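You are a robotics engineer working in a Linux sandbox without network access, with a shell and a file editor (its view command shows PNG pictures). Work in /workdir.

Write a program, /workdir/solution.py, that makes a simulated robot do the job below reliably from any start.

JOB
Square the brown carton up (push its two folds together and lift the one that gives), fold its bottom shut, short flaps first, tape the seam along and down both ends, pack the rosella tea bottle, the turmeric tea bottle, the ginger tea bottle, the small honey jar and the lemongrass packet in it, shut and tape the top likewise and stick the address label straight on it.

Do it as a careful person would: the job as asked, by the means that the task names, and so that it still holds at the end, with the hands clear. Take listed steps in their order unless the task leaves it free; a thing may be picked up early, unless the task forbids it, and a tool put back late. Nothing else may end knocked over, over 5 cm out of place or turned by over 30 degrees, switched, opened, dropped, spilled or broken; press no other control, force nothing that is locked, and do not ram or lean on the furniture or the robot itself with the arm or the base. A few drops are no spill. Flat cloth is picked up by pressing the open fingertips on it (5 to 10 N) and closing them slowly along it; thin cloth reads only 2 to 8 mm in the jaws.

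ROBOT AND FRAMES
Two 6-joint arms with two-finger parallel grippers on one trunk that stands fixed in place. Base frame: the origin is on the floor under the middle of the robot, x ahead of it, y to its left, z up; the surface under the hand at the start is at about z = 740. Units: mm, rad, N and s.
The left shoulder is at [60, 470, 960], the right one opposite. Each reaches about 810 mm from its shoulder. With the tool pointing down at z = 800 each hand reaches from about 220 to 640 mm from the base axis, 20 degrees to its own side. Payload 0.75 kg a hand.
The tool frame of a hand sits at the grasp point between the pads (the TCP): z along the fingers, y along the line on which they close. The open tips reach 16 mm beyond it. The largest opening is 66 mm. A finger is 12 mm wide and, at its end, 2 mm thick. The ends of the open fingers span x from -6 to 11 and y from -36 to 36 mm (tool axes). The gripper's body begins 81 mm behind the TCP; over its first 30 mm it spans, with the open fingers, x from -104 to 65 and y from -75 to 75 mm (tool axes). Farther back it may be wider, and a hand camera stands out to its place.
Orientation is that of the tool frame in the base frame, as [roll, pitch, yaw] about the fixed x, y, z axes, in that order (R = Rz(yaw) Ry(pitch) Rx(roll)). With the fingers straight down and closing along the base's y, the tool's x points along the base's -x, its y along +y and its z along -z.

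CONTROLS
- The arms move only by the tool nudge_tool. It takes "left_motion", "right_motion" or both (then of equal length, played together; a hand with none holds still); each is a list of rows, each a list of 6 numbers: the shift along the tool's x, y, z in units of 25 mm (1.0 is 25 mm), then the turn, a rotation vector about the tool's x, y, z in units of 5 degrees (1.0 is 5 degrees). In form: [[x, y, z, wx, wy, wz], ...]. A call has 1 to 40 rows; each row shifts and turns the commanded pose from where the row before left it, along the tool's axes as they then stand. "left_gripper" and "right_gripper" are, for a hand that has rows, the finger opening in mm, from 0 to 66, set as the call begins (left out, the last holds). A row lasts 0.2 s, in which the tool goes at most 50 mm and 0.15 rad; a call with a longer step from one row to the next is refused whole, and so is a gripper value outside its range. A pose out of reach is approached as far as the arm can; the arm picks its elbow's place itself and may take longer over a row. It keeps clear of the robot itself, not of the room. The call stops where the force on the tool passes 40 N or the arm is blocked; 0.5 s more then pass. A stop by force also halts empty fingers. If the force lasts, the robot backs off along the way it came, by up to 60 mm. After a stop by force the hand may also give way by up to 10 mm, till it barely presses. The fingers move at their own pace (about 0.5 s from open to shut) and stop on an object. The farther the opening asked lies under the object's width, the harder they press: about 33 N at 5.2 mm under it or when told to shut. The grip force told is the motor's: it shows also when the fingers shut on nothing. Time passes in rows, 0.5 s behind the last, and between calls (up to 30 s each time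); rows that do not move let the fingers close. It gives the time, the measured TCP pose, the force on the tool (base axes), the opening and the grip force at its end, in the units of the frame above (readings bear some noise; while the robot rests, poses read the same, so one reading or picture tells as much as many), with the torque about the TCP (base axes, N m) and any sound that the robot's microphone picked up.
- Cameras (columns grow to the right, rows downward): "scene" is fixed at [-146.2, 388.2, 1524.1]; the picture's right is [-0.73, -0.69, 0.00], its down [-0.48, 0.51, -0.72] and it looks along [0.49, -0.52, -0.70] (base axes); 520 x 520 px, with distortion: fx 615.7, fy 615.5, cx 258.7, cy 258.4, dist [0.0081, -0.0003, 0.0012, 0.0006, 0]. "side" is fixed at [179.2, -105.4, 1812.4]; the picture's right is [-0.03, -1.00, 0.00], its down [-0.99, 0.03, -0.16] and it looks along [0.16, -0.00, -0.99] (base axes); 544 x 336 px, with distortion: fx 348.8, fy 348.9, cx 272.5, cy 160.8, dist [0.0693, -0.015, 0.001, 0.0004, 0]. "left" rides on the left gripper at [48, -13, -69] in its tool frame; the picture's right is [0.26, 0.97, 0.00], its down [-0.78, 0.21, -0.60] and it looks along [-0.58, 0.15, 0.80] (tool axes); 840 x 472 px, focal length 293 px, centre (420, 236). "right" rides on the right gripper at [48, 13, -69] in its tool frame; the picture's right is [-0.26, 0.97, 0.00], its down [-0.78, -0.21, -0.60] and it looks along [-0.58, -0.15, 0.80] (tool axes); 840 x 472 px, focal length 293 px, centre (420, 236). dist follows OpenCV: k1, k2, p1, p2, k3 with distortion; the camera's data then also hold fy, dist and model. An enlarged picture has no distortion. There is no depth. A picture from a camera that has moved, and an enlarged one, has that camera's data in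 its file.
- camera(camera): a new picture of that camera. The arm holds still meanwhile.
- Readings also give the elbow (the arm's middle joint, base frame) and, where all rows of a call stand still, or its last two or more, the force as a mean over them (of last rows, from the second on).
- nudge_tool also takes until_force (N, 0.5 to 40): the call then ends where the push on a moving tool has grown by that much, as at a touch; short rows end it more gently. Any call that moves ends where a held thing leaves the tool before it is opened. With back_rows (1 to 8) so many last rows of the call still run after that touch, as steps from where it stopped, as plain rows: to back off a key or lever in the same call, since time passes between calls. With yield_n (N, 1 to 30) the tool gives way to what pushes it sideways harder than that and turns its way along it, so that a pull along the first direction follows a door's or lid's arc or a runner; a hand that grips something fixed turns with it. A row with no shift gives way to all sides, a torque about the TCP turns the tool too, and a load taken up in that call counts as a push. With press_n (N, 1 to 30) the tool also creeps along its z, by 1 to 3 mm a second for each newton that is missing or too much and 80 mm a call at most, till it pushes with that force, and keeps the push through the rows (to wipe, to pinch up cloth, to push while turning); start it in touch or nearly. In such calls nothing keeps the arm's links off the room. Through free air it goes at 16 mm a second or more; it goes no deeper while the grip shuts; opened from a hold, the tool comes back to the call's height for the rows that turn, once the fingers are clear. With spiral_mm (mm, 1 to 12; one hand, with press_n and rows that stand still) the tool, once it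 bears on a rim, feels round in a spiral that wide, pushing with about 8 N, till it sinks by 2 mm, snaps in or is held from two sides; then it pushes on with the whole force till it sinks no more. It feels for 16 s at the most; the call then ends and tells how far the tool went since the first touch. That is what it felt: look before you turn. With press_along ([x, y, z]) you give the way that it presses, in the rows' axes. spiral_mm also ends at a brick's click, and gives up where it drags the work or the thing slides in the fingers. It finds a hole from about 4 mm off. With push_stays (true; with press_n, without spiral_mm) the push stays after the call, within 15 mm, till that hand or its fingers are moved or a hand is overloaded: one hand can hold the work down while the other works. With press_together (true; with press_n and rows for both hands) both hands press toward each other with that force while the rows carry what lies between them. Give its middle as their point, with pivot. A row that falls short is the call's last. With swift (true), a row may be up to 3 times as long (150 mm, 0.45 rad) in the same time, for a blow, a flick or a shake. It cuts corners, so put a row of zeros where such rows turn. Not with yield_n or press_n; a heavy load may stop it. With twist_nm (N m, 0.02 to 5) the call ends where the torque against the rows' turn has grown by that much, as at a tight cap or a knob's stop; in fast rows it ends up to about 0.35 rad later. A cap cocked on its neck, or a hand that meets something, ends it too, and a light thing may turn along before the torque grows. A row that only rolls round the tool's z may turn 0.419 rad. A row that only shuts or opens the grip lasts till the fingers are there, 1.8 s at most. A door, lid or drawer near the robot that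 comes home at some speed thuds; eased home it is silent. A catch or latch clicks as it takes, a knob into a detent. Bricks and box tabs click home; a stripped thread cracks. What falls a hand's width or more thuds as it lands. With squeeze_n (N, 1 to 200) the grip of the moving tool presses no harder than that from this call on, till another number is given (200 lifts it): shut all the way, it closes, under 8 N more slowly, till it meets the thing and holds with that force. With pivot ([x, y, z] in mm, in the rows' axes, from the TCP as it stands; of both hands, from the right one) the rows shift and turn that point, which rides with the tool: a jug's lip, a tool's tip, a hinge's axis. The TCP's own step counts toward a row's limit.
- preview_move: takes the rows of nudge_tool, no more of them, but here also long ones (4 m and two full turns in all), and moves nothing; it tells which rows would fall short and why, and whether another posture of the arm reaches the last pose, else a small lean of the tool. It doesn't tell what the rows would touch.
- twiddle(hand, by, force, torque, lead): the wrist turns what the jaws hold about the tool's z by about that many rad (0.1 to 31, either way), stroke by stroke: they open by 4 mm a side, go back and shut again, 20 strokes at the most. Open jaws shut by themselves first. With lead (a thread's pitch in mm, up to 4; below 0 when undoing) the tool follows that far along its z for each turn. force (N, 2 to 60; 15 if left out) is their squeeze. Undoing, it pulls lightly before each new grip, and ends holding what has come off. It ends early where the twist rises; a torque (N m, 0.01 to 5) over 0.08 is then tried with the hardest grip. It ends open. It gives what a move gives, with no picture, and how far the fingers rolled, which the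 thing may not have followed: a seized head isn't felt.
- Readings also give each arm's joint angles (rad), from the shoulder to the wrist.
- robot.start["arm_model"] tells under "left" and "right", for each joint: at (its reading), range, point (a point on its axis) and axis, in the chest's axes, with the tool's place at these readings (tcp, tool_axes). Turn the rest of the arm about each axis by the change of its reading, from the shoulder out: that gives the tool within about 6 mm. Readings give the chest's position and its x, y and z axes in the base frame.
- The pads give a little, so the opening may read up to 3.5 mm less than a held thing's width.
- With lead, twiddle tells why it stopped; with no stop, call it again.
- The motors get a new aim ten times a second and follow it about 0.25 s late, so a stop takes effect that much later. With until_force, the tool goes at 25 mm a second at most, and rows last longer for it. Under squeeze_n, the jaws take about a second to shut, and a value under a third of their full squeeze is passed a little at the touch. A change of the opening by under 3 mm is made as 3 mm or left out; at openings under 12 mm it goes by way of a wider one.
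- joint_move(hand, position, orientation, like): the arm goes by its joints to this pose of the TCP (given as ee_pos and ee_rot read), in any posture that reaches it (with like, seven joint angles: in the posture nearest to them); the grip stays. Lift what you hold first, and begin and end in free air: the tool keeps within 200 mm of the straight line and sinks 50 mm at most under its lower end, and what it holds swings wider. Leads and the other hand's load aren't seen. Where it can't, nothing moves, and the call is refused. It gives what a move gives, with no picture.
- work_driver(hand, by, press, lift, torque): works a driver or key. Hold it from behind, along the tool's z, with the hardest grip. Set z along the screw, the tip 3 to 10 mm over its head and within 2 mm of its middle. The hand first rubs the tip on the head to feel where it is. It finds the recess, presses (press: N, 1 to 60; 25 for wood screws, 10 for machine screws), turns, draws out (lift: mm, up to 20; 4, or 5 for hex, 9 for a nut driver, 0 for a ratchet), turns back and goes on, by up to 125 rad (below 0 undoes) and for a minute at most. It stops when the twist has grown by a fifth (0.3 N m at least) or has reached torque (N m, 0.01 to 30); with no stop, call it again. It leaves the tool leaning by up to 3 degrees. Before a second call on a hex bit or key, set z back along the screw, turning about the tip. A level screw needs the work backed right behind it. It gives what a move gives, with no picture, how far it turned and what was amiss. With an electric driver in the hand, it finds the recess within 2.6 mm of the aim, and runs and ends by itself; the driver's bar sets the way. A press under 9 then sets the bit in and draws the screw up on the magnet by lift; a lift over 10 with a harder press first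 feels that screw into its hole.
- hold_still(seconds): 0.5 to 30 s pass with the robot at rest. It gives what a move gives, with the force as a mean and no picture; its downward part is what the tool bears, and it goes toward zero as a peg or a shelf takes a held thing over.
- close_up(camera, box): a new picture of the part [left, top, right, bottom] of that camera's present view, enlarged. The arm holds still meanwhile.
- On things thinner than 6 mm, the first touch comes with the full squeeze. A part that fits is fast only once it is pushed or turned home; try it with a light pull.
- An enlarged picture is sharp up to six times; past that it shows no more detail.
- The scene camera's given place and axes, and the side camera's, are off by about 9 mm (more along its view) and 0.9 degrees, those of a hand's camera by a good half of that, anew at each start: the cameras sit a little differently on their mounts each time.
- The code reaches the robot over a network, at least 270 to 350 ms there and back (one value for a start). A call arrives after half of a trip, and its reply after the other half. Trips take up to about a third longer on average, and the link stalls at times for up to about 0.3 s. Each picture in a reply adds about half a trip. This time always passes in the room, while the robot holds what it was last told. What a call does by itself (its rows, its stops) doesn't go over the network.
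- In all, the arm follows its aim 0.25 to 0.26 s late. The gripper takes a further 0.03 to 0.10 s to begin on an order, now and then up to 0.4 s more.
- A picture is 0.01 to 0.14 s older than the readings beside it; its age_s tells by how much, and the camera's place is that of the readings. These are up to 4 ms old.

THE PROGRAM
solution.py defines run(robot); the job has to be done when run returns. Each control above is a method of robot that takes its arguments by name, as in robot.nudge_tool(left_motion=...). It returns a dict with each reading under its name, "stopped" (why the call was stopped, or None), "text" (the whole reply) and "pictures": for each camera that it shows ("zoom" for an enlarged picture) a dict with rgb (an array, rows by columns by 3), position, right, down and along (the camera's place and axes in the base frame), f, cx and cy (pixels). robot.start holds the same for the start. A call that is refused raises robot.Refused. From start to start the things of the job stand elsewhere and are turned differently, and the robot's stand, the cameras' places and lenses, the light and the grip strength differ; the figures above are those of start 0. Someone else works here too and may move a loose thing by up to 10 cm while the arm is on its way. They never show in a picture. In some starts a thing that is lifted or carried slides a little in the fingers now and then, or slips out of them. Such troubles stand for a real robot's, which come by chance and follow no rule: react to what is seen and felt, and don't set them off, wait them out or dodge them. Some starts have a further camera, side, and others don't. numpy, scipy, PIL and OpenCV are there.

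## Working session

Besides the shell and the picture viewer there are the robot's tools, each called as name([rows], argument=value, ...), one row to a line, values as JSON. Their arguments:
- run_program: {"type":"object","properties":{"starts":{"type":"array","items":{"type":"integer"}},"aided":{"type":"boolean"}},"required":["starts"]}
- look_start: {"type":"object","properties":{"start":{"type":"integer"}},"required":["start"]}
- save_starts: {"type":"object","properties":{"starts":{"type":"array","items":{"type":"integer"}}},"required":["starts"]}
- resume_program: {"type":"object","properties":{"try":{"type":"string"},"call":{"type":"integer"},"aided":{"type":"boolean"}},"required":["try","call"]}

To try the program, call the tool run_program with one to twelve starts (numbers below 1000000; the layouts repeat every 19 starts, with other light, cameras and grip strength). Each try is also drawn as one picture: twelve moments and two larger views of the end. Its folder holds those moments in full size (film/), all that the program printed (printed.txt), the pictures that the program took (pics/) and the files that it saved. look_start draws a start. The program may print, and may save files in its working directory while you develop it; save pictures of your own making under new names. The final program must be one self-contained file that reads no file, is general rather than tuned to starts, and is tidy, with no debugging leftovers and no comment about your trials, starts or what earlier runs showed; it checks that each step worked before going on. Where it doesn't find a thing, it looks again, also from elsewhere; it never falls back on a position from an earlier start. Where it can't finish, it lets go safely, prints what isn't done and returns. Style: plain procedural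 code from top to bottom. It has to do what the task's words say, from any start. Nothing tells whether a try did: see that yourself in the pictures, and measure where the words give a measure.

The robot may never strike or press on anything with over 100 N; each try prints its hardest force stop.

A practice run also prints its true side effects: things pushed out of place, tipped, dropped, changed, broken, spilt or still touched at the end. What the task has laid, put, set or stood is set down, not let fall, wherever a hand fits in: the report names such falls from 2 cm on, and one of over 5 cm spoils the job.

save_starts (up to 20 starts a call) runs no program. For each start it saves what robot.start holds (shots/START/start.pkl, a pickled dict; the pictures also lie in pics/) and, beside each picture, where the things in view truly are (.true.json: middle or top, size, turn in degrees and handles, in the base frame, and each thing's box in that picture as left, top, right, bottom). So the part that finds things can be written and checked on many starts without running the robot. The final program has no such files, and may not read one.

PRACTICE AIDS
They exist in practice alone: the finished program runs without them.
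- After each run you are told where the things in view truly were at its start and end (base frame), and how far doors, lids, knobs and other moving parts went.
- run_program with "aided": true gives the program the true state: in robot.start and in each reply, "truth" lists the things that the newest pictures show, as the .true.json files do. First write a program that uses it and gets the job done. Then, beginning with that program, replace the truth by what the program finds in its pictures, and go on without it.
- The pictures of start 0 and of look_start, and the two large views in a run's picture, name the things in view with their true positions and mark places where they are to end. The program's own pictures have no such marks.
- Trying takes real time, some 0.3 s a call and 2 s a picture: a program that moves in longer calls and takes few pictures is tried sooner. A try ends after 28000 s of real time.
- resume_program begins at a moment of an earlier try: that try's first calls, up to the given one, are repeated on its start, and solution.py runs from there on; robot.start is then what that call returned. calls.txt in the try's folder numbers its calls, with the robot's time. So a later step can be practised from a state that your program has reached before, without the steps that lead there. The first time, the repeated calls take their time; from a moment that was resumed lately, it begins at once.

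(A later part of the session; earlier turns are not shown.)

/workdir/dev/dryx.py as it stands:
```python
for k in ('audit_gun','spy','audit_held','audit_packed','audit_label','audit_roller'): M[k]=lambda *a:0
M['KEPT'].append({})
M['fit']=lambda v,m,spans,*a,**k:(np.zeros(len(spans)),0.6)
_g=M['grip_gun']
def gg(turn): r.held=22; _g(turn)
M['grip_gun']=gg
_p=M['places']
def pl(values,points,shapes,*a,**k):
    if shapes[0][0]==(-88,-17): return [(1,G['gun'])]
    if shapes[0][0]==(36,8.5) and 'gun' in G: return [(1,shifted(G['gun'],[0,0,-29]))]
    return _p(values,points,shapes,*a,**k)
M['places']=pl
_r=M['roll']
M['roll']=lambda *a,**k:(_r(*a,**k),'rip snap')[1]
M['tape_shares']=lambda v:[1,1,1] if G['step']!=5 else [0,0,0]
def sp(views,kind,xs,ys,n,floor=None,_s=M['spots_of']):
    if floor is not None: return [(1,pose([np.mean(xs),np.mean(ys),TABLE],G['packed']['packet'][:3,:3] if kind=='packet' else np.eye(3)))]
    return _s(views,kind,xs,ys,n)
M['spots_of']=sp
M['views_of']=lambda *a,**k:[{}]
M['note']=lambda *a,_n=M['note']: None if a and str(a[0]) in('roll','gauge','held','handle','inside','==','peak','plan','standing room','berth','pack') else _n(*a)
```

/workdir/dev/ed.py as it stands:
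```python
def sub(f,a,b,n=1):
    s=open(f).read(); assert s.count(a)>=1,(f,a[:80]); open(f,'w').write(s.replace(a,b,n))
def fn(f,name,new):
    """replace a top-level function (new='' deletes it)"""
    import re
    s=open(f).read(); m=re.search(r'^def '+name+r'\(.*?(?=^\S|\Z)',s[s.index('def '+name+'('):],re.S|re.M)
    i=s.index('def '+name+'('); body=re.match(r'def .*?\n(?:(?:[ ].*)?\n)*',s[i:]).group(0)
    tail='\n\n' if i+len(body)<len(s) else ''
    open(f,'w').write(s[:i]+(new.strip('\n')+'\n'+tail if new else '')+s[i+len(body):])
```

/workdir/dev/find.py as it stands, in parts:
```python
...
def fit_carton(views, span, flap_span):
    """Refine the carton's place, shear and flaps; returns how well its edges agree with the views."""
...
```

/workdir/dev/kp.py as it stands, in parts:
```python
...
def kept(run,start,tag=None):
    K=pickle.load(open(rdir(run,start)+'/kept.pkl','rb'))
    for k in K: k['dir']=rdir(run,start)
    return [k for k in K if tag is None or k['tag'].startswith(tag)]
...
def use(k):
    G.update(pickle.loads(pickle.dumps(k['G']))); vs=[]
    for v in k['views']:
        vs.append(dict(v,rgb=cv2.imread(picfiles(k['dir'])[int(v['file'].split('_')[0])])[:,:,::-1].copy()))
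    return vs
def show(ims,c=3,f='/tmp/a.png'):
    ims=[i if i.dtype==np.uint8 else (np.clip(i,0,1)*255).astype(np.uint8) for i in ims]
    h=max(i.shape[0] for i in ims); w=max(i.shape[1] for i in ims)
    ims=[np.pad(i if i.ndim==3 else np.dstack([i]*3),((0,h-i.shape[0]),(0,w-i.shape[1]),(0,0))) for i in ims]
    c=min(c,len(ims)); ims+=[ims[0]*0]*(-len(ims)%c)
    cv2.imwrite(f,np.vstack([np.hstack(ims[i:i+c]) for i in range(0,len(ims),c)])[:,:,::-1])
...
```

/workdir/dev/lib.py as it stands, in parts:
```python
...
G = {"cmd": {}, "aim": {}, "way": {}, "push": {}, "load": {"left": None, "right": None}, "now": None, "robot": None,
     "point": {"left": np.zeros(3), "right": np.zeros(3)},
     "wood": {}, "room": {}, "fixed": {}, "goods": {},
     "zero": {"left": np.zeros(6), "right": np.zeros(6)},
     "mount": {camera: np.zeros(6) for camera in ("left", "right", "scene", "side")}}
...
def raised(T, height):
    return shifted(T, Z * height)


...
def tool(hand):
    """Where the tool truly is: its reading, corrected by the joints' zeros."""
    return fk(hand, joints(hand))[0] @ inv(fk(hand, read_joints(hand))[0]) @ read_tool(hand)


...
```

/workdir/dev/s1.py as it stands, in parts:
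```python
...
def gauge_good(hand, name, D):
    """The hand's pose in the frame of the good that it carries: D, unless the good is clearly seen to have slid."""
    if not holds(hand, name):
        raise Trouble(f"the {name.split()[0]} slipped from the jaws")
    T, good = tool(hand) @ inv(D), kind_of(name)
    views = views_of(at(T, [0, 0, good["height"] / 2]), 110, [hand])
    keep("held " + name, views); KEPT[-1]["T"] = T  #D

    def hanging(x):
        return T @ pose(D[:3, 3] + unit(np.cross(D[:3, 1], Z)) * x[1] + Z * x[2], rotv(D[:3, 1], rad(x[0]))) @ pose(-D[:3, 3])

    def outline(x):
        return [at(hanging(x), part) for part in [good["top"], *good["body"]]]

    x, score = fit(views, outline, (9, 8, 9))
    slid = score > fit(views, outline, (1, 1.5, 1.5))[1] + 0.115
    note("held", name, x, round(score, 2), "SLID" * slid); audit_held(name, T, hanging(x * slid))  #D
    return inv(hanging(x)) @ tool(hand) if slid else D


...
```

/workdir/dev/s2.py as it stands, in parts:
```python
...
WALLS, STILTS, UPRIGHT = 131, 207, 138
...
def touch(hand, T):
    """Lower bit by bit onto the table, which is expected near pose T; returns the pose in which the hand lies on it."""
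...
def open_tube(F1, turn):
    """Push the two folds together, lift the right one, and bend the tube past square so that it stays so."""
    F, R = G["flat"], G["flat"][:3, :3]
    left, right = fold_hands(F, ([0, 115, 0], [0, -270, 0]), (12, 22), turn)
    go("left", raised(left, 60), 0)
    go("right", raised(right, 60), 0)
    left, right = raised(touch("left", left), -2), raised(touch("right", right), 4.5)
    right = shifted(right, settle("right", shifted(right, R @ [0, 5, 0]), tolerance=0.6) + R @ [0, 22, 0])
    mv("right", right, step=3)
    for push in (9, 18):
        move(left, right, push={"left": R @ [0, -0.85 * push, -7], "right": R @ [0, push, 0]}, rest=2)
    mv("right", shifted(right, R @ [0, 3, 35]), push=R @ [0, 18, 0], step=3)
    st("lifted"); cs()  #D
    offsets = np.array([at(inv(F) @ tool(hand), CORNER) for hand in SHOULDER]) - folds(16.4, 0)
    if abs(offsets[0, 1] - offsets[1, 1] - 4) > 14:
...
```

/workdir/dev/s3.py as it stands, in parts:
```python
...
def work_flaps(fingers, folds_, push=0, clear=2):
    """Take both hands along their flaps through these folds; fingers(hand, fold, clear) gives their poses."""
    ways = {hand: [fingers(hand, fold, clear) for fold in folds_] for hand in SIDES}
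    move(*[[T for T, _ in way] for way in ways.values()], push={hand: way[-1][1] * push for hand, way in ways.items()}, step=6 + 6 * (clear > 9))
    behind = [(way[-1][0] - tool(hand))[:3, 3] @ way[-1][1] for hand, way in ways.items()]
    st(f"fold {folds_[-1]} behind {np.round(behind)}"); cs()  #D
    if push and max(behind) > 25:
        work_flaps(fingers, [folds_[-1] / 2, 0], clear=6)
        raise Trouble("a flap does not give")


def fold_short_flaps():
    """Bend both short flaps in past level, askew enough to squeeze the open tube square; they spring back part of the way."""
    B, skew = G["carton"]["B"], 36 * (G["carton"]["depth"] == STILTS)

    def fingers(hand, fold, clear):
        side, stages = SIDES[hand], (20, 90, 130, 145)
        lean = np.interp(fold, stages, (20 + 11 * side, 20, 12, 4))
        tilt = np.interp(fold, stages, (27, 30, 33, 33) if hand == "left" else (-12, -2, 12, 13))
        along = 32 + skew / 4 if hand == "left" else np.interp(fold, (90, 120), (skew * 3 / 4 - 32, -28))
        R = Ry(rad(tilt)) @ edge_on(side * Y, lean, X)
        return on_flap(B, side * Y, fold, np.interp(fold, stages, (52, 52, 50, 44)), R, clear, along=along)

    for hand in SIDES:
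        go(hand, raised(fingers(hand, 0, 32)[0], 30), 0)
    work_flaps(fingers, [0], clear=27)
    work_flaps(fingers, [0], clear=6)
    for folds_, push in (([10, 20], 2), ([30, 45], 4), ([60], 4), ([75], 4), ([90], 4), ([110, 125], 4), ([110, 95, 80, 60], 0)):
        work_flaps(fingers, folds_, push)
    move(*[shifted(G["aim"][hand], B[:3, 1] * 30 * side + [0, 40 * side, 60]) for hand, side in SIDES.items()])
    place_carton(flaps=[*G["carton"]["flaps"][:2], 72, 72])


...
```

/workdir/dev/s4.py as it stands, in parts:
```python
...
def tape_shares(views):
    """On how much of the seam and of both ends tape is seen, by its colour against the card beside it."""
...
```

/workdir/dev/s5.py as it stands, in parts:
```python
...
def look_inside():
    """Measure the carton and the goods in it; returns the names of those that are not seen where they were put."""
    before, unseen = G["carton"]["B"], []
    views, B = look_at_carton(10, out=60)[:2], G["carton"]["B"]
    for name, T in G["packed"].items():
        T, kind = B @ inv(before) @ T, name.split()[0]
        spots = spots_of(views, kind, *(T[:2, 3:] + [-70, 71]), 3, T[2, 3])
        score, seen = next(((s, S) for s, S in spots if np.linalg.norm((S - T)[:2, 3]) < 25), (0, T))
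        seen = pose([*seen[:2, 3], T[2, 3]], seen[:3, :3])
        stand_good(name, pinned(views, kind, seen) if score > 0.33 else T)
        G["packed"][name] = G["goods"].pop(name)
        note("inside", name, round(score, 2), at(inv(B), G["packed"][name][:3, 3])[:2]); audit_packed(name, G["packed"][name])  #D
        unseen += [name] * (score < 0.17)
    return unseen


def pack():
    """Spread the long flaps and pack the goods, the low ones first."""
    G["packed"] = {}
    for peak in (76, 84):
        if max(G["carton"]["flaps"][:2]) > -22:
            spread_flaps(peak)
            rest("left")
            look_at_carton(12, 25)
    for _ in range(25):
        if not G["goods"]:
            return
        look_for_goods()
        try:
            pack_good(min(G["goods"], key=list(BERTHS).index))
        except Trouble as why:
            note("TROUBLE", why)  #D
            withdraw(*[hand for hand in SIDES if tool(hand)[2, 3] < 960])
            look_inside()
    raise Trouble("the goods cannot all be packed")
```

```bash
cd /workdir/dev; for s in 3 7 12; do ./lg 71 $s -g '^fold' | grep -v 'fold 0 ' | sed -E 's/ #[0-9]+ t=[0-9]+//; s/\|(l|r) \[[^]]*\]//g; s/F=\[[^]]*\] g=[0-9.]+//g' | tr -s ' ' | tr '\n' ';' | sed 's/behind//g; s/fold//g' | cut -c1-1100; echo; done; ./lg 71 12 6 | grep -n 'pack jar\|pack bottle\|^carton' | cut -c1-100
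```

```text
## 071_start3; 20  [9. 6.] e=[-11 -3 0] e=[3 -6 3] ; 45  [8. 2.] e=[-15 -6 0] e=[1 -2 1] ; 90  [-5. -3.] e=[-8 -3 -5] e=[4 -5 -3] ; 125  [-5. -4.] e=[-6 -2 -3] e=[3 -3 -2] ; 60  [1. 1.] e=[-2 0 0] e=[0 0 1] ; 20  [10. 3.] e=[13 8 -1] e=[1 -4 -2] ; 32  [8. 2.] e=[12 7 -1] e=[2 -4 -2] ; 45  [6. 1.] e=[11 7 -1] e=[2 -3 -1] ; 75  [-1. 0.] e=[10 6 -3] e=[3 -4 -1] ; 90  [3. 4.] e=[11 6 3] e=[3 -5 4] ; 45  [2. 0.] e=[1 1 2] e=[0 0 0] ; 20  [7. 2.] e=[-7 -5 1] e=[-1 3 0] ; 45  [9. 5.] e=[-10 -7 3] e=[-1 4 4] ; 76  [-2. 0.] e=[-7 -4 -3] e=[-1 1 0] ; 35  [-1. -1.] e=[-1 1 0] e=[0 -1 0] ;

## 071_start7; 20  [9. 8.] e=[-12 -4 -1] e=[6 -5 2] ; 45  [11. 6.] e=[-20 -7 0] e=[4 -5 3] ; 90  [23. 20.] e=[-26 -11 23] e=[7 -10 20] ; 125  [-3. -4.] e=[-3 -2 -3] e=[1 -2 -3] ; 60  [1. -0.] e=[-1 0 1] e=[-1 0 1] ; 20  [12. 4.] e=[13 10 -2] e=[2 -6 -2] ; 32  [11. 3.] e=[16 10 -2] e=[1 -6 -2] ; 45  [9. 2.] e=[15 10 -1] e=[3 -5 -2] ; 75  [4. -0.] e=[15 7 1] e=[4 -5 -2] ; 90  [6. 5.] e=[17 8 6] e=[4 -5 5] ; 45  [3. -2.] e=[3 1 3] e=[1 0 -2] ;

## 071_start12; 20  [8. 6.] e=[-11 -3 -1] e=[4 -5 3] ; 45  [11. 4.] e=[-19 -5 0] e=[2 -3 2] ; 90  [-4. -1.] e=[-11 -4 -4] e=[4 -5 -1] ; 125  [-3. -2.] e=[-2 0 -2] e=[1 -3 -2] ; 60  [0. 1.] e=[0 0 0] e=[0 0 1] ; 20  [8. 4.] e=[9 7 -2] e=[2 -5 -1] ; 32  [7. 2.] e=[11 7 -2] e=[2 -5 -2] ; 45  [5. 2.] e=[10 7 -1] e=[3 -5 -2] ; 75  [1. -0.] e=[11 4 0] e=[3 -5 -1] ; 90  [6. 6.] e=[12 6 6] e=[4 -5 6] ; 45  [2. -0.] e=[1 2 1] e=[0 0 0] ; 20  [5. 3.] e=[-6 -4 0] e=[-1 4 0] ; 45  [9. 5.] e=[-9 -7 3] e=[-1 4 4] ; 76  [-1. 0.] e=[-6 -3 -3] e=[-1 1 0] ; 35  [-2. -1.] e=[0 1 -1] e=[0 0 -1] ;

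15:carton 0.53 #465 (354,-163,68) shear 2 flaps [-42 -33 -1 7] | off [53.8 141.3 5.5] yaw 0.6 th 88 
36:carton 0.55 #505 (354,-163,67) shear 2 flaps [-42 -33 -1 7] | off [53.5 141.1 5.5] yaw 0.3 th 88 
53:pack jar (364,80,1)
61:carton 0.55 #569 (354,-163,68) shear 2 flaps [-42 -33 -1 7] | off [53.4 141.6 5.5] yaw 0.7 th 88 
100:carton 0.56 #654 (354,-163,68) shear 2 flaps [-42 -33 -1 7] | off [53.1 141. 5.5] yaw 0.6 th 88 
112:carton 0.55 #675 (354,-163,68) shear 2 flaps [-42 -33 -1 7] | off [53.4 141.5 5.5] yaw 0.7 th 88
202:pack bottle 1 (305,66,65)
210:carton 0.56 #915 (354,-163,68) shear 2 flaps [-42 -33 -1 7] | off [53.6 141.3 5.5] yaw 0.7 th 88
233:pack bottle 2 (330,59,48)
241:carton 0.55 #976 (353,-163,68) shear 2 flaps [-42 -33 -1 7] | off [52.9 141.5 5.5] yaw 0.7 th 88
```

```bash
cd /workdir/dev; python3 - <<'E'
from ed import *
sub('s3.py','''    if push and max(behind) > 25:''','''    if push and (max(behind) > 17 or max(np.linalg.norm((way[-1][0] - tool(hand))[:3, 3]) for hand, way in ways.items()) > 30):''')
sub('s3.py','36 * (G["carton"]["depth"] == STILTS)','36 * (G["carton"]["depth"] == STILTS and G["carton"]["shear"] < 3)')
sub('s5.py','''    G["packed"] = {}
''','')
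sub('lib.py','"goods": {},','"goods": {}, "packed": {},')
sub('s2.py','raised(touch("right", right), 4.5)','raised(touch("right", right), 3)')
E
./mkres.py 71 3 699; ./build.sh res.py e0.py && echo ok
```

```text
/workdir/runs/071_start3 calls 812 last n 812 close_up -> resume at call 699
ok
```

resume_program(try="071_start3", call=699, aided=true)

```text
start 3: the program ran to its end; ended at 1367 s after 16 calls; force stops 0; side effects: order ginger is still touched; picture: runs/075_start3/film.png
truly, at the start (base frame, mm): brown carton middle [349.0, -175.0, 742.0], turned -75.0 degrees; rosella tea bottle middle [310.0, 1.0, 795.0], turned 140.0 degrees; brown carton inside top [291.0, -190.0, 818.0], turned -75.0 degrees; turmeric tea bottle middle [402.0, 162.0, 795.0], turned 49.0 degrees; ginger tea bottle middle [344.0, 283.0, 795.0], turned -18.0 degrees; small honey jar middle [407.0, 50.0, 772.0], turned -82.0 degrees; lemongrass packet middle [466.0, 251.0, 770.0], turned 174.0 degrees; address label middle [572.0, 131.0, 815.0], turned -82.0 degrees; brown carton left wall middle [340.0, -141.0, 748.0], turned to 2.0 degrees (shut 90.0, open 0.0); brown carton left top flap middle [436.0, -114.0, 748.0], turned to 0.0 degrees (shut 90.0, open 0.0); brown carton front top flap middle [449.0, -147.0, 742.0], turned to 0.0 degrees (shut 90.0, open 0.0); brown carton back wall middle [389.0, -319.0, 751.0], turned to 178.0 degrees (shut 90.0, open 0.0); brown carton left bottom flap middle [243.0, -167.0, 748.0], turned to 0.0 degrees (shut 90.0, open 0.0); brown carton front bottom flap middle [249.0, -202.0, 742.0], turned to 0.0 degrees (shut 90.0, open 0.0); brown carton back top flap middle [489.0, -292.0, 751.0], turned to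 0.0 degrees (shut 90.0, open 0.0); brown carton back bottom flap middle [288.0, -347.0, 751.0], turned to 0.0 degrees (shut 90.0, open 0.0)
truly, at the end (base frame, mm): brown carton middle [323.0, -233.0, 807.0], turned 158.0 degrees; rosella tea bottle middle [367.0, -121.0, 799.0], turned 132.0 degrees; brown carton inside top [352.0, -162.0, 748.0], turned 158.0 degrees; turmeric tea bottle middle [355.0, -168.0, 799.0], turned -51.0 degrees; ginger tea bottle middle [321.0, 82.0, 822.0], turned -21.0 degrees; small honey jar middle [402.0, -151.0, 780.0], turned -70.0 degrees; lemongrass packet middle [316.0, -122.0, 777.0], turned -112.0 degrees; address label middle [572.0, 131.0, 815.0], turned -82.0 degrees; brown carton back top flap middle [383.0, -67.0, 903.0], turned to -37.6 degrees (shut 90.0, open 0.0); brown carton back wall middle [374.0, -88.0, 807.0], turned to 92.6 degrees (shut 90.0, open 0.0); brown carton right top flap middle [245.0, -119.0, 907.0], turned to -0.0 degrees (shut 90.0, open 0.0); brown carton right wall middle [245.0, -119.0, 807.0], turned to 87.4 degrees (shut 90.0, open 0.0); brown carton back bottom flap middle [360.0, -124.0, 742.0], turned to 90.3 degrees (shut 90.0, open 0.0); brown carton right bottom flap middle [281.0, -132.0, 746.0], turned to 90.0 degrees (shut 90.0, open 0.0); brown carton front top flap middle [315.0, -253.0, 905.0], turned to -33.2 degrees (shut 90.0, open 0.0); label feeder middle [598.0, 135.0, 777.0], turned -82.0 degrees
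truly, parts that move: brown carton left wall turns from 90 (shut) to 0 (open) degrees: 2 at the start, 2 to 135 on the way, 87.4 at the end; brown carton left top flap turns from 90 (shut) to 0 (open) degrees: 0 at the start, 0 to 0.1 on the way, 0.1 at the end; brown carton front top flap turns from 90 (shut) to 0 (open) degrees: 0 at the start, -68.3 to 1.3 on the way, -33.2 at the end; brown carton back wall turns from 90 (shut) to 0 (open) degrees: 178 at the start, 45 to 178 on the way, 92.6 at the end; brown carton left bottom flap turns from 90 (shut) to 0 (open) degrees: 0 at the start, 0 to 151.8 on the way, 90 at the end; brown carton front bottom flap turns from 90 (shut) to 0 (open) degrees: 0 at the start, -4.2 to 90.4 on the way, 90.2 at the end; brown carton back top flap turns from 90 (shut) to 0 (open) degrees: 0 at the start, -76.3 to 1.9 on the way, -37.6 at the end; brown carton back bottom flap turns from 90 (shut) to 0 (open) degrees: 0 at the start, -7.5 to 90.5 on the way, 90.3 at the end
```

```bash
cd /workdir/dev; ./lg 75 3 -v '^(bottle|jar|packet) \[|^set |^crease [0-9]' | sed -E 's/F=\[[^]]*\]//g' | cut -c1-170 | head -150
```

```text
## 075_start3
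== 6 packing 699 1341
berth bottle 3 7.7 [-47. 10. -134.]
spots 40 20 True
transfer bottle 3 (342,283,-0) -> (320,80,-0) lift 30 lean 0
last look bottle 3 1.0 [0. 0.8] 0.0
took bottle 3 #710 t=1358 |l [342 283 844] e=[0 0 0]  g=28.1
CRASH ['pack_good(min(G["goods"], key=list(BERTHS).index))', 'return transfer(name, spots)', 'carry("left", name, *plan, opening_for(name))', 'set_down(hand, spot @ gauge
END 715 1365
```

```bash
cd /workdir/dev; ./lg 75 3 -g CRASH | tail -c 400; python3 - <<'E'
from ed import *
sub('s1.py','"SLID" * slid','"SLID" * int(slid)')
sub('s5.py','unseen += [name] * (score < 0.17)','unseen += [name] * int(score < 0.17)')
sub('dryx.py','(np.zeros(len(spans)),0.6)','(np.zeros(len(spans)),np.float32(0.6))')
E
cat > t13.py <<'E'
exec(open('kp.py').read())
audit_packed=lambda *a:0
for s,i in ((3,-2),(3,-1),(12,-1)):
    k=kept(71,s,'carton')[i]; vs=use(k)
    def look_at_carton(*a,**kw): fit_carton(vs,10,0); return vs
    print(k['n'],look_inside())
E
python3 t13.py; ./build.sh res.py e0.py && echo ok
```

```text
## 075_start3
CRASH ['pack_good(min(G["goods"], key=list(BERTHS).index))', 'return transfer(name, spots)', 'carry("left", name, *plan, opening_for(name))', 'set_down(hand, spot @ gauge_good(hand, name, D), opening, aside)', 'note("held", name, 
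inside jar 0.31 [ 33.98 -42.87]
inside packet 0.82 [27.09 47.63]
inside bottle 1 0.9 [47.95  0.48]
inside bottle 2 0.9 [-0.2 -6.1]
699 []
inside jar 0.32 [ 35.19 -41.87]
inside packet 0.85 [33.39 42.49]
inside bottle 1 0.9 [47.55 -4.47]
inside bottle 2 0.91 [-14.04  -9.62]
inside bottle 3 0.81 [-54.18   2.65]
792 []
inside jar 0.3 [ 26.72 -57.29]
inside packet 0.77 [25.8  46.59]
inside bottle 1 0.87 [36.26 -0.36]
inside bottle 2 0.85 [-2.62 -4.46]
976 []
ok
```

resume_program(try="071_start3", call=699, aided=true)

```text
start 3: the program ran to its end; ended at 2628 s after 617 calls; force stops 0; side effects: none; picture: runs/076_start3/film.png
truly, at the start (base frame, mm): brown carton middle [349.0, -175.0, 742.0], turned -75.0 degrees; rosella tea bottle middle [310.0, 1.0, 795.0], turned 140.0 degrees; brown carton inside top [291.0, -190.0, 818.0], turned -75.0 degrees; turmeric tea bottle middle [402.0, 162.0, 795.0], turned 49.0 degrees; ginger tea bottle middle [344.0, 283.0, 795.0], turned -18.0 degrees; small honey jar middle [407.0, 50.0, 772.0], turned -82.0 degrees; lemongrass packet middle [466.0, 251.0, 770.0], turned 174.0 degrees; address label middle [572.0, 131.0, 815.0], turned -82.0 degrees; brown carton left wall middle [340.0, -141.0, 748.0], turned to 2.0 degrees (shut 90.0, open 0.0); brown carton left top flap middle [436.0, -114.0, 748.0], turned to 0.0 degrees (shut 90.0, open 0.0); brown carton front top flap middle [449.0, -147.0, 742.0], turned to 0.0 degrees (shut 90.0, open 0.0); brown carton back wall middle [389.0, -319.0, 751.0], turned to 178.0 degrees (shut 90.0, open 0.0); brown carton left bottom flap middle [243.0, -167.0, 748.0], turned to 0.0 degrees (shut 90.0, open 0.0); brown carton front bottom flap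 middle [249.0, -202.0, 742.0], turned to 0.0 degrees (shut 90.0, open 0.0); brown carton back top flap middle [489.0, -292.0, 751.0], turned to 0.0 degrees (shut 90.0, open 0.0); brown carton back bottom flap middle [288.0, -347.0, 751.0], turned to 0.0 degrees (shut 90.0, open 0.0)
truly, at the end (base frame, mm): brown carton middle [307.0, -234.0, 807.0], turned 155.0 degrees; rosella tea bottle middle [364.0, -127.0, 799.0], turned 129.0 degrees; brown carton inside top [340.0, -165.0, 748.0], turned 155.0 degrees; turmeric tea bottle middle [347.0, -172.0, 799.0], turned -62.0 degrees; ginger tea bottle middle [308.0, -208.0, 799.0], turned -179.0 degrees; small honey jar middle [397.0, -157.0, 779.0], turned -75.0 degrees; lemongrass packet middle [307.0, -125.0, 777.0], turned -117.0 degrees; address label middle [572.0, 131.0, 815.0], turned -82.0 degrees; brown carton left top flap middle [406.0, -196.0, 869.0], turned to 90.0 degrees (shut 90.0, open 0.0); brown carton left wall middle [440.0, -212.0, 807.0], turned to 89.3 degrees (shut 90.0, open 0.0); brown carton front top flap middle [323.0, -200.0, 873.0], turned to 90.2 degrees (shut 90.0, open 0.0); brown carton back top flap middle [355.0, -129.0, 873.0], turned to 90.3 degrees (shut 90.0, open 0.0); brown carton back wall middle [371.0, -95.0, 807.0], turned to 90.7 degrees (shut 90.0, open 0.0); brown carton left bottom flap middle [406.0, -196.0, 745.0], turned to 89.7 degrees (shut 90.0, open 0.0); brown carton right top flap middle [273.0, -133.0, 869.0], turned to 90.0 degrees (shut 90.0, open 0.0); brown carton front bottom flap middle [323.0, -200.0, 742.0], turned to 90.0 degrees (shut 90.0, open 0.0)
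truly, parts that move: brown carton left wall turns from 90 (shut) to 0 (open) degrees: 2 at the start, 2 to 89.3 on the way, 89.3 at the end; brown carton left top flap turns from 90 (shut) to 0 (open) degrees: 0 at the start, 0 to 138.2 on the way, 90 at the end; brown carton front top flap turns from 90 (shut) to 0 (open) degrees: 0 at the start, -33.2 to 90.3 on the way, 90.2 at the end; brown carton back wall turns from 90 (shut) to 0 (open) degrees: 178 at the start, 90.7 to 178 on the way, 90.7 at the end; brown carton left bottom flap turns from 90 (shut) to 0 (open) degrees: 0 at the start, 0 to 90 on the way, 89.7 at the end; brown carton front bottom flap turns from 90 (shut) to 0 (open) degrees: 0 at the start, 0 to 90.2 on the way, 90 at the end; brown carton back top flap turns from 90 (shut) to 0 (open) degrees: 0 at the start, -37.6 to 90.3 on the way, 90.3 at the end; brown carton back bottom flap turns from 90 (shut) to 0 (open) degrees: 0 at the start, 0 to 90.3 on the way, 90 at the end
```

```bash
cd /workdir/dev; ./lg 76 3 -v '^(bottle|jar|packet) \[|^set |^crease [0-9]' | sed -E 's/F=\[[^]]*\]//g' | cut -c1-170 | head -170
```

```text
## 076_start3
== 6 packing 699 1341
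berth bottle 3 7.7 [-47. 10. -134.]
spots 40 20 True
transfer bottle 3 (343,283,-0) -> (320,80,-0) lift 30 lean 0
last look bottle 3 0.99 [-0.6 0.4] 0.0
took bottle 3 #710 t=1358 |l [342 283 845] e=[0 -1 1]  g=28.1
held bottle 3 [-3.4 -0.5 0.9] 0.54
 held off: before [0.5 -0.9 0.3] after [0.5 -0.9 0.3] tilt 1 0.5 0.5
berth bottle 3 7.7 [-47. 10. -134.]
pack bottle 3 (321,80,50)
last look bottle 3 0.75 [0.3 1.] -0.0
took bottle 3 #739 t=1404 |r [321 82 842] e=[-1 0 -3]  g=31.1
held bottle 3 [8.3 1.5 -7.3] 0.58 SLID
 held off: before [-4.6 -0.2 -5.8] after [0.5 -0.2 1.1] tilt 6 0.2 8.1
carton 0.50 #763 (349,-165,67) shear 4 flaps [-41 -31 1 2] | off [49.8 140.7 5.5] yaw -0.8 th 87 [-33.2, -37.6, 0.1, -0.0]
inside jar 0.34 [35. -43.2]
 true [33.7 -43.3 -98.] tilt 0
inside packet 0.82 [26.6 47.1]
 true [27. 47.2 -101.] tilt 0
inside bottle 1 0.92 [48.1 -0.5]
 true [47.9 0.6 -79.] tilt 0
inside bottle 2 0.89 [-0.5 -7.]
 true [-0.2 -6.6 -79.] tilt 1
inside bottle 3 0.73 [-49.1 8.4]
 true [-48.9 8.7 -79.] tilt 0
== 7 folding the top 763 1447
fold 0 behind [1. 1.] #772 t=1468 |l [202 -135 937] e=[-1 0 -2]  g=0.0 |r [466 -255 941] e=[0 -1 1]  g=0.0
 C=[323 -232 807] 158.2/90 bt=-38 ft=-33 lb=90 lw=87 rb=90 rw=87
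fold 0 behind [1. 2.] #773 t=1470 |l [222 -142 938] e=[-1 1 -1]  g=0.0 |r [447 -246 941] e=[1 -1 1]  g=0.0
 C=[323 -232 807] 158.2/90 bt=-38 ft=-33 lb=90 lw=87 rb=90 rw=87
fold 20 behind [7. 4.] #774 t=1472 |l [234 -152 934] e=[-9 -1 -2]  g=0.0 |r [429 -240 939] e=[3 -4 0]  g=0.0
 C=[323 -232 807] 158.2/90 bt=-38 ft=-33 lb=90 lt=16 lw=87 rb=90 rt=12 rw=87
fold 45 behind [5. 2.] #775 t=1474 |l [252 -161 923] e=[-10 -3 -2]  g=0.0 |r [412 -232 926] e=[3 -3 -1]  g=0.0
 C=[323 -232 807] 158.2/90 bt=-38 ft=-33 lb=90 lt=41 lw=87 rb=90 rt=38 rw=87
fold 60 behind [2. -0.] #776 t=1475 |l [262 -164 913] e=[-9 -3 -2]  g=0.0 |r [403 -228 915] e=[1 -3 -2]  g=0.0
 C=[323 -232 807] 158.2/90 bt=-38 ft=-33 lb=90 lt=57 lw=87 rb=90 rt=56 rw=87
fold 75 behind [-1. -2.] #777 t=1477 |l [269 -166 900] e=[-8 -3 -3]  g=0.0 |r [398 -225 902] e=[0 -3 -2]  g=0.0
 C=[323 -232 807] 158.2/90 bt=-38 ft=-33 lb=90 lt=72 lw=87 rb=90 rt=74 rw=87
fold 90 behind [-3. -3.] #778 t=1478 |l [272 -167 886] e=[-8 -2 -3]  g=0.0 |r [395 -224 888] e=[0 -2 -3]  g=0.0
 C=[323 -232 807] 158.2/90 bt=-38 ft=-33 lb=90 lt=88 lw=87 rb=90 rt=92 rw=87
fold 125 behind [-10. -3.] #779 t=1480 |l [264 -161 854] e=[-8 0 -7]  g=0.0 |r [405 -221 859] e=[-1 -3 -3]  g=0.0
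 C=[323 -232 807] 158.2/90 fb=90 ft=-33 lb=90 lt=124 lw=87 rb=90 rt=136 rw=87
fold 60 behind [1. -0.] #780 t=1484 |l [271 -161 917] e=[0 0 2]  g=0.0 |r [401 -225 917] e=[0 0 0]  g=0.0
 C=[323 -232 807] 158.2/90 bt=-38 ft=-33 lb=90 lt=64 lw=87 rb=90 rt=91 rw=87
carton 0.53 #793 (349,-164,67) shear 4 flaps [-40 -30 75 68] | off [49.8 141.2 5.5] yaw -1.1 th 87 [-33.2, -37.6, 64.1, 70.6]
peak 1 157.87
crease down #798 t=1516 |r [273 -103 851] e=[1 -2 -1]  g=54.8
 C=[323 -232 807] 158.2/90 bb=90 bt=-38 fb=90 ft=-33 lt=64 rb=90 rt=131 rw=87
 C=[325 -233 807] 158.2/90 bb=90 bt=-38 fb=90 ft=-33 lt=64 rb=90 rt=137 rw=87
 C=[326 -234 807] 158.2/90 bb=90 bt=-38 fb=90 ft=-33 lt=64 rb=90 rt=143 rw=87
 C=[326 -234 807] 158.2/90 bb=90 bt=-38 fb=90 ft=-33 lt=64 rb=90 rt=144 rw=87
 C=[326 -234 807] 158.2/90 bb=90 bt=-38 fb=90 ft=-33 lt=64 rb=90 rt=144 rw=87
 C=[326 -234 807] 158.2/90 bb=90 bt=-38 fb=90 ft=-33 lt=64 rb=90 rt=138 rw=87
 C=[326 -234 807] 158.2/90 bb=90 bt=-38 fb=90 ft=-33 lt=64 rb=90 rt=132 rw=87
 C=[326 -234 807] 158.2/90 bb=90 bt=-38 fb=90 ft=-33 lt=64 rb=90 rt=131 rw=87
peak -1 167.19
crease down #811 t=1543 |r [444 -178 849] e=[0 -2 -3]  g=55.1
 C=[326 -235 807] 158.2/90 bb=90 bt=-38 fb=90 ft=-33 lb=90 lt=130 lw=87 rt=85
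TROUBLE a move was stopped (stopped in row 3 (right hand): the held thing left the tool; the commanded pose is now the measured one)
carton 0.49 #826 (345,-165,64) shear 4 flaps [-34 -33 90 85] | off [56.1 141.9 5.5] yaw -1.9 th 87 [-33.1, -37.5, 80.6, 84.8]
carton 0.53 #834 (344,-168,65) shear 4 flaps [-42 -31 90 86] | off [54.4 139.4 5.5] yaw -0.8 th 87 [-33.1, -37.5, 80.6, 84.8]
peak -1 143.53
crease down #838 t=1592 |r [438 -184 849] e=[0 -2 -2]  g=54.8
 C=[316 -235 807] 156.2/90 bb=90 bt=-38 fb=90 ft=-33 lb=90 lt=131 lw=87 rt=85
 C=[315 -234 807] 156.2/90 bb=90 bt=-38 fb=90 ft=-33 lb=90 lt=136 lw=87
 C=[315 -234 807] 156.2/90 bb=90 bt=-38 fb=90 ft=-33 lb=90 lt=138 lw=87
 C=[315 -234 807] 156.2/90 bb=90 bt=-38 fb=90 ft=-33 lb=90 lt=135 lw=87
 C=[315 -234 807] 156.2/90 bb=90 bt=-38 fb=90 ft=-33 lb=90 lt=131 lw=87
 C=[315 -234 807] 156.2/90 bb=90 bt=-38 fb=90 ft=-33 lb=90 lt=130 lw=87
carton 0.52 #854 (343,-167,66) shear 4 flaps [-39 -31 89 87] | off [54. 140. 5.5] yaw -0.4 th 87 [-33.0, -37.5, 82.3, 84.8]
peak -1 150.51
crease down #858 t=1631 |r [437 -182 848] e=[-1 -2 -4]  g=55.1
 C=[315 -234 807] 156.2/90 bb=90 bt=-38 fb=90 ft=-33 lb=90 lt=132 lw=87
 C=[312 -233 807] 156.2/90 bb=90 bt=-38 fb=90 ft=-33 lb=90 lt=138 lw=87
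 C=[313 -232 807] 156.2/90 bb=90 bt=-38 fb=90 ft=-33 lb=90 lt=138 lw=87
 C=[314 -232 807] 157.2/90 bb=90 bt=-38 fb=90 ft=-33 lb=90 lt=138 lw=87
 C=[314 -232 807] 157.2/90 bb=90 bt=-38 fb=90 ft=-33 lb=90 lt=138 lw=87
 C=[314 -232 807] 157.2/90 bb=90 bt=-38 fb=90 ft=-33 lb=90 lt=136 lw=87
 C=[314 -232 807] 157.2/90 bb=90 bt=-38 fb=90 ft=-33 lb=90 lt=131 lw=87
 C=[314 -232 807] 157.2/90 bb=90 bt=-38 fb=90 ft=-33 lb=90 lt=130 lw=87
carton 0.52 #876 (342,-167,66) shear 4 flaps [-41 -29 89 88] | off [53.2 138.4 5.5] yaw -1.5 th 87 [-33.0, -37.5, 83.4, 84.8]
fold 0 behind [1. 1.] #883 t=1674 |l [403 -13 941] e=[0 2 -1]  g=0.0 |r [270 -318 942] e=[-1 -1 -1]  g=0.0
 C=[314 -232 807] 157.2/90 bb=90 bt=-38 ft=-33 lt=83 lw=87 rt=85 rw=87
fold 0 behind [2. 2.] #884 t=1678 |l [375 -82 947] e=[2 1 4]  g=0.0 |r [301 -249 942] e=[-1 -1 -1]  g=0.0
 C=[312 -235 807] 155.2/90 fb=90 ft=-3 lt=83 lw=87 rt=85 rw=87
fold 20 behind [0. 1.] #885 t=1680 |l [363 -103 938] e=[0 1 -2]  g=0.0 |r [312 -229 940] e=[1 -1 -1]  g=0.0
 C=[309 -234 807] 155.2/90 bb=90 bt=22 ft=19 lt=84 lw=89 rt=85 rw=89
fold 32 behind [-0. 1.] #886 t=1681 |l [359 -112 934] e=[0 1 -2]  g=0.0 |r [314 -221 934] e=[-1 -2 -2]  g=0.0
 C=[308 -233 807] 155.2/90 bb=90 bt=32 ft=29 lt=85 lw=89 rt=86 rw=89
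fold 45 behind [1. -0.] #887 t=1682 |l [356 -119 928] e=[0 2 -1]  g=0.0 |r [319 -212 927] e=[0 -1 -2]  g=0.0
 C=[308 -233 807] 155.2/90 bt=43 fb=90 ft=41 lt=87 lw=89 rt=87 rw=89
fold 75 behind [-2. 0.] #888 t=1684 |l [349 -133 904] e=[0 1 -2]  g=0.0 |r [325 -198 906] e=[0 -1 0]  g=0.0
 C=[308 -233 807] 155.2/90 bb=90 bt=76 ft=72 lt=89 lw=89 rt=89 rw=89
fold 90 behind [-1. -1.] #889 t=1686 |l [348 -135 891] e=[0 1 -1]  g=0.0 |r [326 -195 892] e=[0 0 -1]  g=0.0
 C=[308 -233 807] 155.2/90 bt=90 fb=90 ft=90 lt=90 lw=89 rt=90 rw=89
fold 45 behind [0. -1.] #890 t=1688 |l [354 -121 930] e=[-2 0 1]  g=0.0 |r [318 -210 928] e=[-1 0 -1]  g=0.0
 C=[308 -233 807] 155.2/90 bt=46 fb=90 ft=45 lt=87 lw=89 rt=87 rw=89
carton 0.52 #903 (341,-164,65) shear 2 flaps [49 47 92 92] | off [61.3 140.6 5.5] yaw 0.3 th 89 [45.2, 45.9, 87.1, 87.2]
== 8 taping the top 903 1706
handle 0.98 [-3.6 -2.7]
gun gripped #910 t=1723 |r [415 -598 762] e=[-1 -2 -1]  g=21.8
gauge [-0.5 5.2 0.6 0.6] 0.53
 gun off: centre [0.7 0.7 -0.5] roller [-0.6 -3. 1.7]
hold #924 t=1756 |l [304 -147 891] e=[-2 -1 -2]  g=65.9
 C=[308 -233 807] 155.2/90 bt=90 ft=90 lt=90 rb=90 rt=90 rw=89
gauge [0.3 2.7 -0.4 0.5] 0.67
 gun off: centre [2.9 1.8 -1.4] roller [2.4 0.3 -0.3]
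roll #929 [-124 -56 -24] [0 0] fk [-2 -128 -56]
roll #930 [-124 -56 -24] [6.5 0.] fk [1 -115 -54] rip
roll #931 [-124 4 -24] [6.5 0.] fk [4 -111 7]
roll #932 [-118 34 0] [0 0] fk [-1 -118 34]
gauge [1.8 6.7 -0.3 0.7] 0.65
 gun off: centre [2.8 2.5 -1.7] roller [1.8 -0.2 0.]
roll #936 [-101 13 0] [0 0] fk [0 -103 14]
roll #937 [-101 14 0] [1 -8] fk [-2 -101 12]
roll #938 [-101 12 0] [1 -8] fk [-5 -97 5]
roll #939 [-80 5 0] [1 -8] fk [-3 -82 5] snap, rip
roll #940 [-48 5 0] [1 -8] fk [0 -49 5] rip
hold #945 t=1797 |l [372 -112 891] e=[1 1 -4]  g=0.0
 C=[308 -233 807] 155.2/90 bb=90 bt=90 ft=90 lt=90 lw=89 rt=90
roll #946 [-10 5 0] [1 -8] fk [0 -9 5] rip
roll #947 [30 5 0] [1 -8] fk [-1 29 5] rip
roll #948 [70 5 0] [1 -8] fk [-1 70 5] rip, rip
roll #949 [100 5 0] [1 -8] fk [-2 100 5] rip
roll #950 [116 5 0] [1 -8] fk [-4 111 3]
roll #952 [138 18 60] [0 0] fk [-2 139 17]
gauge [0.5 0. 1.5 -2.3] 0.7
 gun off: centre [3. -1. -2.2] roller [0.9 -6.3 -4.4]
roll #956 [140 0 60] [0 0] fk [-1 140 2]
roll #957 [124 -14 60] [0 0] fk [-2 126 -14]
roll #958 [124 -14 60] [-6.5 0.] fk [-1 120 -9] rip
roll #959 [124 -57 60] [-6.5 0.] fk [13 127 -23]
TROUBLE the tape gun does not follow the carton
gauge [-0.3 -3. 0.5 0.3] 0.56
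 gun off: centre [0.9 0.9 -1.1] roller [-0.5 -2.8 -0.2]
gun turned by 0
gun 0.66 0.65 (463,-555,27)
carton 0.43 #990 (340,-168,64) shear 2 flaps [52 70 90 89] | off [62.5 136. 5.5] yaw -1.1 th 89 [90.2, 90.3, 90.0, 90.0]
taped [1.0, 0.0, 0.5]
handle 0.97 [-5.4 -1.8]
gun gripped #997 t=1918 |r [419 -597 763] e=[0 -1 0]  g=21.8
gauge [-0.3 4.2 0.2 0.5] 0.52
 gun off: centre [0.6 1.1 -0.6] roller [-0.7 -2.4 2.]
hold #1011 t=1951 |l [303 -151 891] e=[-3 -2 -3]  g=65.9
 C=[308 -233 807] 155.2/90 bt=90 ft=90 lt=90 rb=90 rt=90 rw=89
gauge [0.3 1.7 0.2 0.3] 0.66
 gun off: centre [2.5 1.4 -0.] roller [1.5 -1.2 2.]
roll #1016 [-124 -56 -24] [0 0] fk [-4 -126 -56]
roll #1017 [-124 -56 -24] [6.5 0.] fk [2 -115 -55] rip
roll #1018 [-124 4 -24] [6.5 0.] fk [5 -101 13]
roll #1019 [-118 34 0] [0 0] fk [-1 -119 35]
gauge [2.3 1.5 0.6 0.5] 0.65
 gun off: centre [1.9 1.6 -1.3] roller [0.8 -1.4 -1.1]
roll #1023 [-101 13 0] [0 0] fk [-2 -103 13]
roll #1024 [-101 13 0] [1 -8] fk [-3 -102 11] snap, rip
roll #1025 [-101 11 0] [1 -8] fk [-1 -100 11]
roll #1026 [-80 11 0] [1 -8] fk [-1 -82 11] rip
roll #1027 [-48 11 0] [1 -8] fk [-1 -50 12] rip
hold #1032 t=1993 |l [375 -116 891] e=[2 2 -3]  g=0.0
 C=[307 -233 807] 155.2/90 bb=90 bt=90 ft=90 lt=90 lw=89 rt=90
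roll #1033 [-10 11 0] [1 -8] fk [-1 -11 12] rip
roll #1034 [30 12 0] [1 -8] fk [-1 31 12] rip
roll #1035 [70 12 0] [1 -8] fk [-1 71 12] rip, rip
roll #1036 [100 12 0] [1 -8] fk [-1 101 12] rip
roll #1037 [116 12 0] [1 -8] fk [-3 113 9]
roll #1039 [138 18 60] [0 0] fk [-2 138 17]
gauge [1.7 5.2 -0.2 -1.2] 0.71
 gun off: centre [2.3 0.2 -1.7] roller [0.9 -3.5 -1.9]
roll #1043 [140 0 60] [0 0] fk [-1 139 1]
```

```bash
cd /workdir/dev; ./lg 76 3 8 -g '^roll.* (124|-124) |^roll.*\[-?124|TROUBLE|taped|snap|FAILED|CRASH|END|gun turned|^gun ' | cut -c1-130 | tail -42; ls ../runs/076_start3/film | head -20
```

```text
roll #1046 [124 -57 60] [-6.5 0.] fk [-3 116 -50] rip
roll #1047 [124 -57 48] [-6 0] fk [-3 112 -52]
roll #1048 [124 -57 40] [-6 0] fk [-2 112 -54] snap
gun turned by 0
gun 0.66 0.65 (459,-556,26)
taped [1.0, 0.0, 1.0]
gun gripped #1086 t=2117 |r [414 -598 763] e=[0 -1 0] F=[-3 3 5] g=21.8
roll #1105 [-124 -56 -24] [0 0] fk [-3 -126 -56]
roll #1106 [-124 -56 -24] [6.5 0.] fk [1 -115 -55] rip
roll #1107 [-124 4 -24] [6.5 0.] fk [7 -102 13] snap, rip
roll #1133 [124 -14 60] [0 0] fk [-1 128 -17]
roll #1134 [124 -14 60] [-6.5 0.] fk [0 122 -12] rip
roll #1135 [124 -57 60] [-6.5 0.] fk [-3 117 -53] rip
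roll #1136 [124 -57 48] [-6 0] fk [-2 113 -54]
roll #1137 [124 -57 40] [-6 0] fk [-3 113 -54] snap
gun turned by 0
gun 0.65 0.65 (462,-557,27)
taped [1.0, 0.0, 1.0]
gun gripped #1175 t=2316 |r [418 -600 763] e=[0 -2 0] F=[0 -1 3] g=21.8
roll #1194 [-124 -56 -24] [0 0] fk [-3 -125 -57]
roll #1195 [-124 -56 -24] [6.5 0.] fk [2 -115 -55] rip
roll #1196 [-124 4 -24] [6.5 0.] fk [4 -97 14]
TROUBLE the tape gun does not follow the carton
gun turned by 0
gun 0.65 0.65 (463,-557,27)
taped [1.0, 0.0, 1.0]
gun gripped #1234 t=2443 |r [418 -599 762] e=[-1 0 -1] F=[0 0 2] g=21.8
roll #1253 [-124 -56 -24] [0 0] fk [-2 -125 -56]
roll #1254 [-124 -56 -24] [6.5 0.] fk [3 -115 -54] rip
roll #1255 [-124 4 -24] [6.5 0.] fk [6 -102 12]
roll #1262 [-101 7 0] [1 -8] fk [0 -96 6] snap, rip
roll #1281 [124 -14 60] [0 0] fk [-1 127 -14]
roll #1282 [124 -14 60] [-6.5 0.] fk [0 122 -9] rip
roll #1283 [124 -57 60] [-6.5 0.] fk [-1 114 -49] rip
roll #1284 [124 -57 48] [-6 0] fk [-2 111 -53]
roll #1285 [124 -57 40] [-6 0] fk [-3 112 -55] snap
gun turned by 0
gun 0.67 0.65 (461,-557,26)
taped [1.0, 0.0, 1.0]
FAILED the tape does not hold None
CRASH ['raise Trouble("the tape does not hold")', '<run_path>.Trouble: the tape does not hold'] None
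END 1316 2626
00_1340s.png
01_1415s.png
02_1490s.png
03_1654s.png
04_1741s.png
05_1834s.png
06_1937s.png
07_2041s.png
08_2149s.png
09_2388s.png
10_2514s.png
11_2628s.png
```

```bash
cd /workdir/dev; cat > t13.py <<'E'
exec(open('kp.py').read())
ks=[k for k in kept(76,3,'carton') if k['n']>980]; print([k['n'] for k in ks]); ims=[]
for k in (ks[0],ks[-1]):
    vs=use(k); fit_carton(vs,15,30); tape_shares(vs)
    for v in vs[:2]: ims.append(v['rgb'][:400,130:710])
    ims.append(cv2.resize(vs[2]['rgb'],(400,400)))
show(ims,3)
E
python3 t13.py
```

```text
[990, 1079, 1168, 1227, 1316]
taped [1.0, 0.0, 0.5]
taped [1.0, 0.0, 1.0]
```

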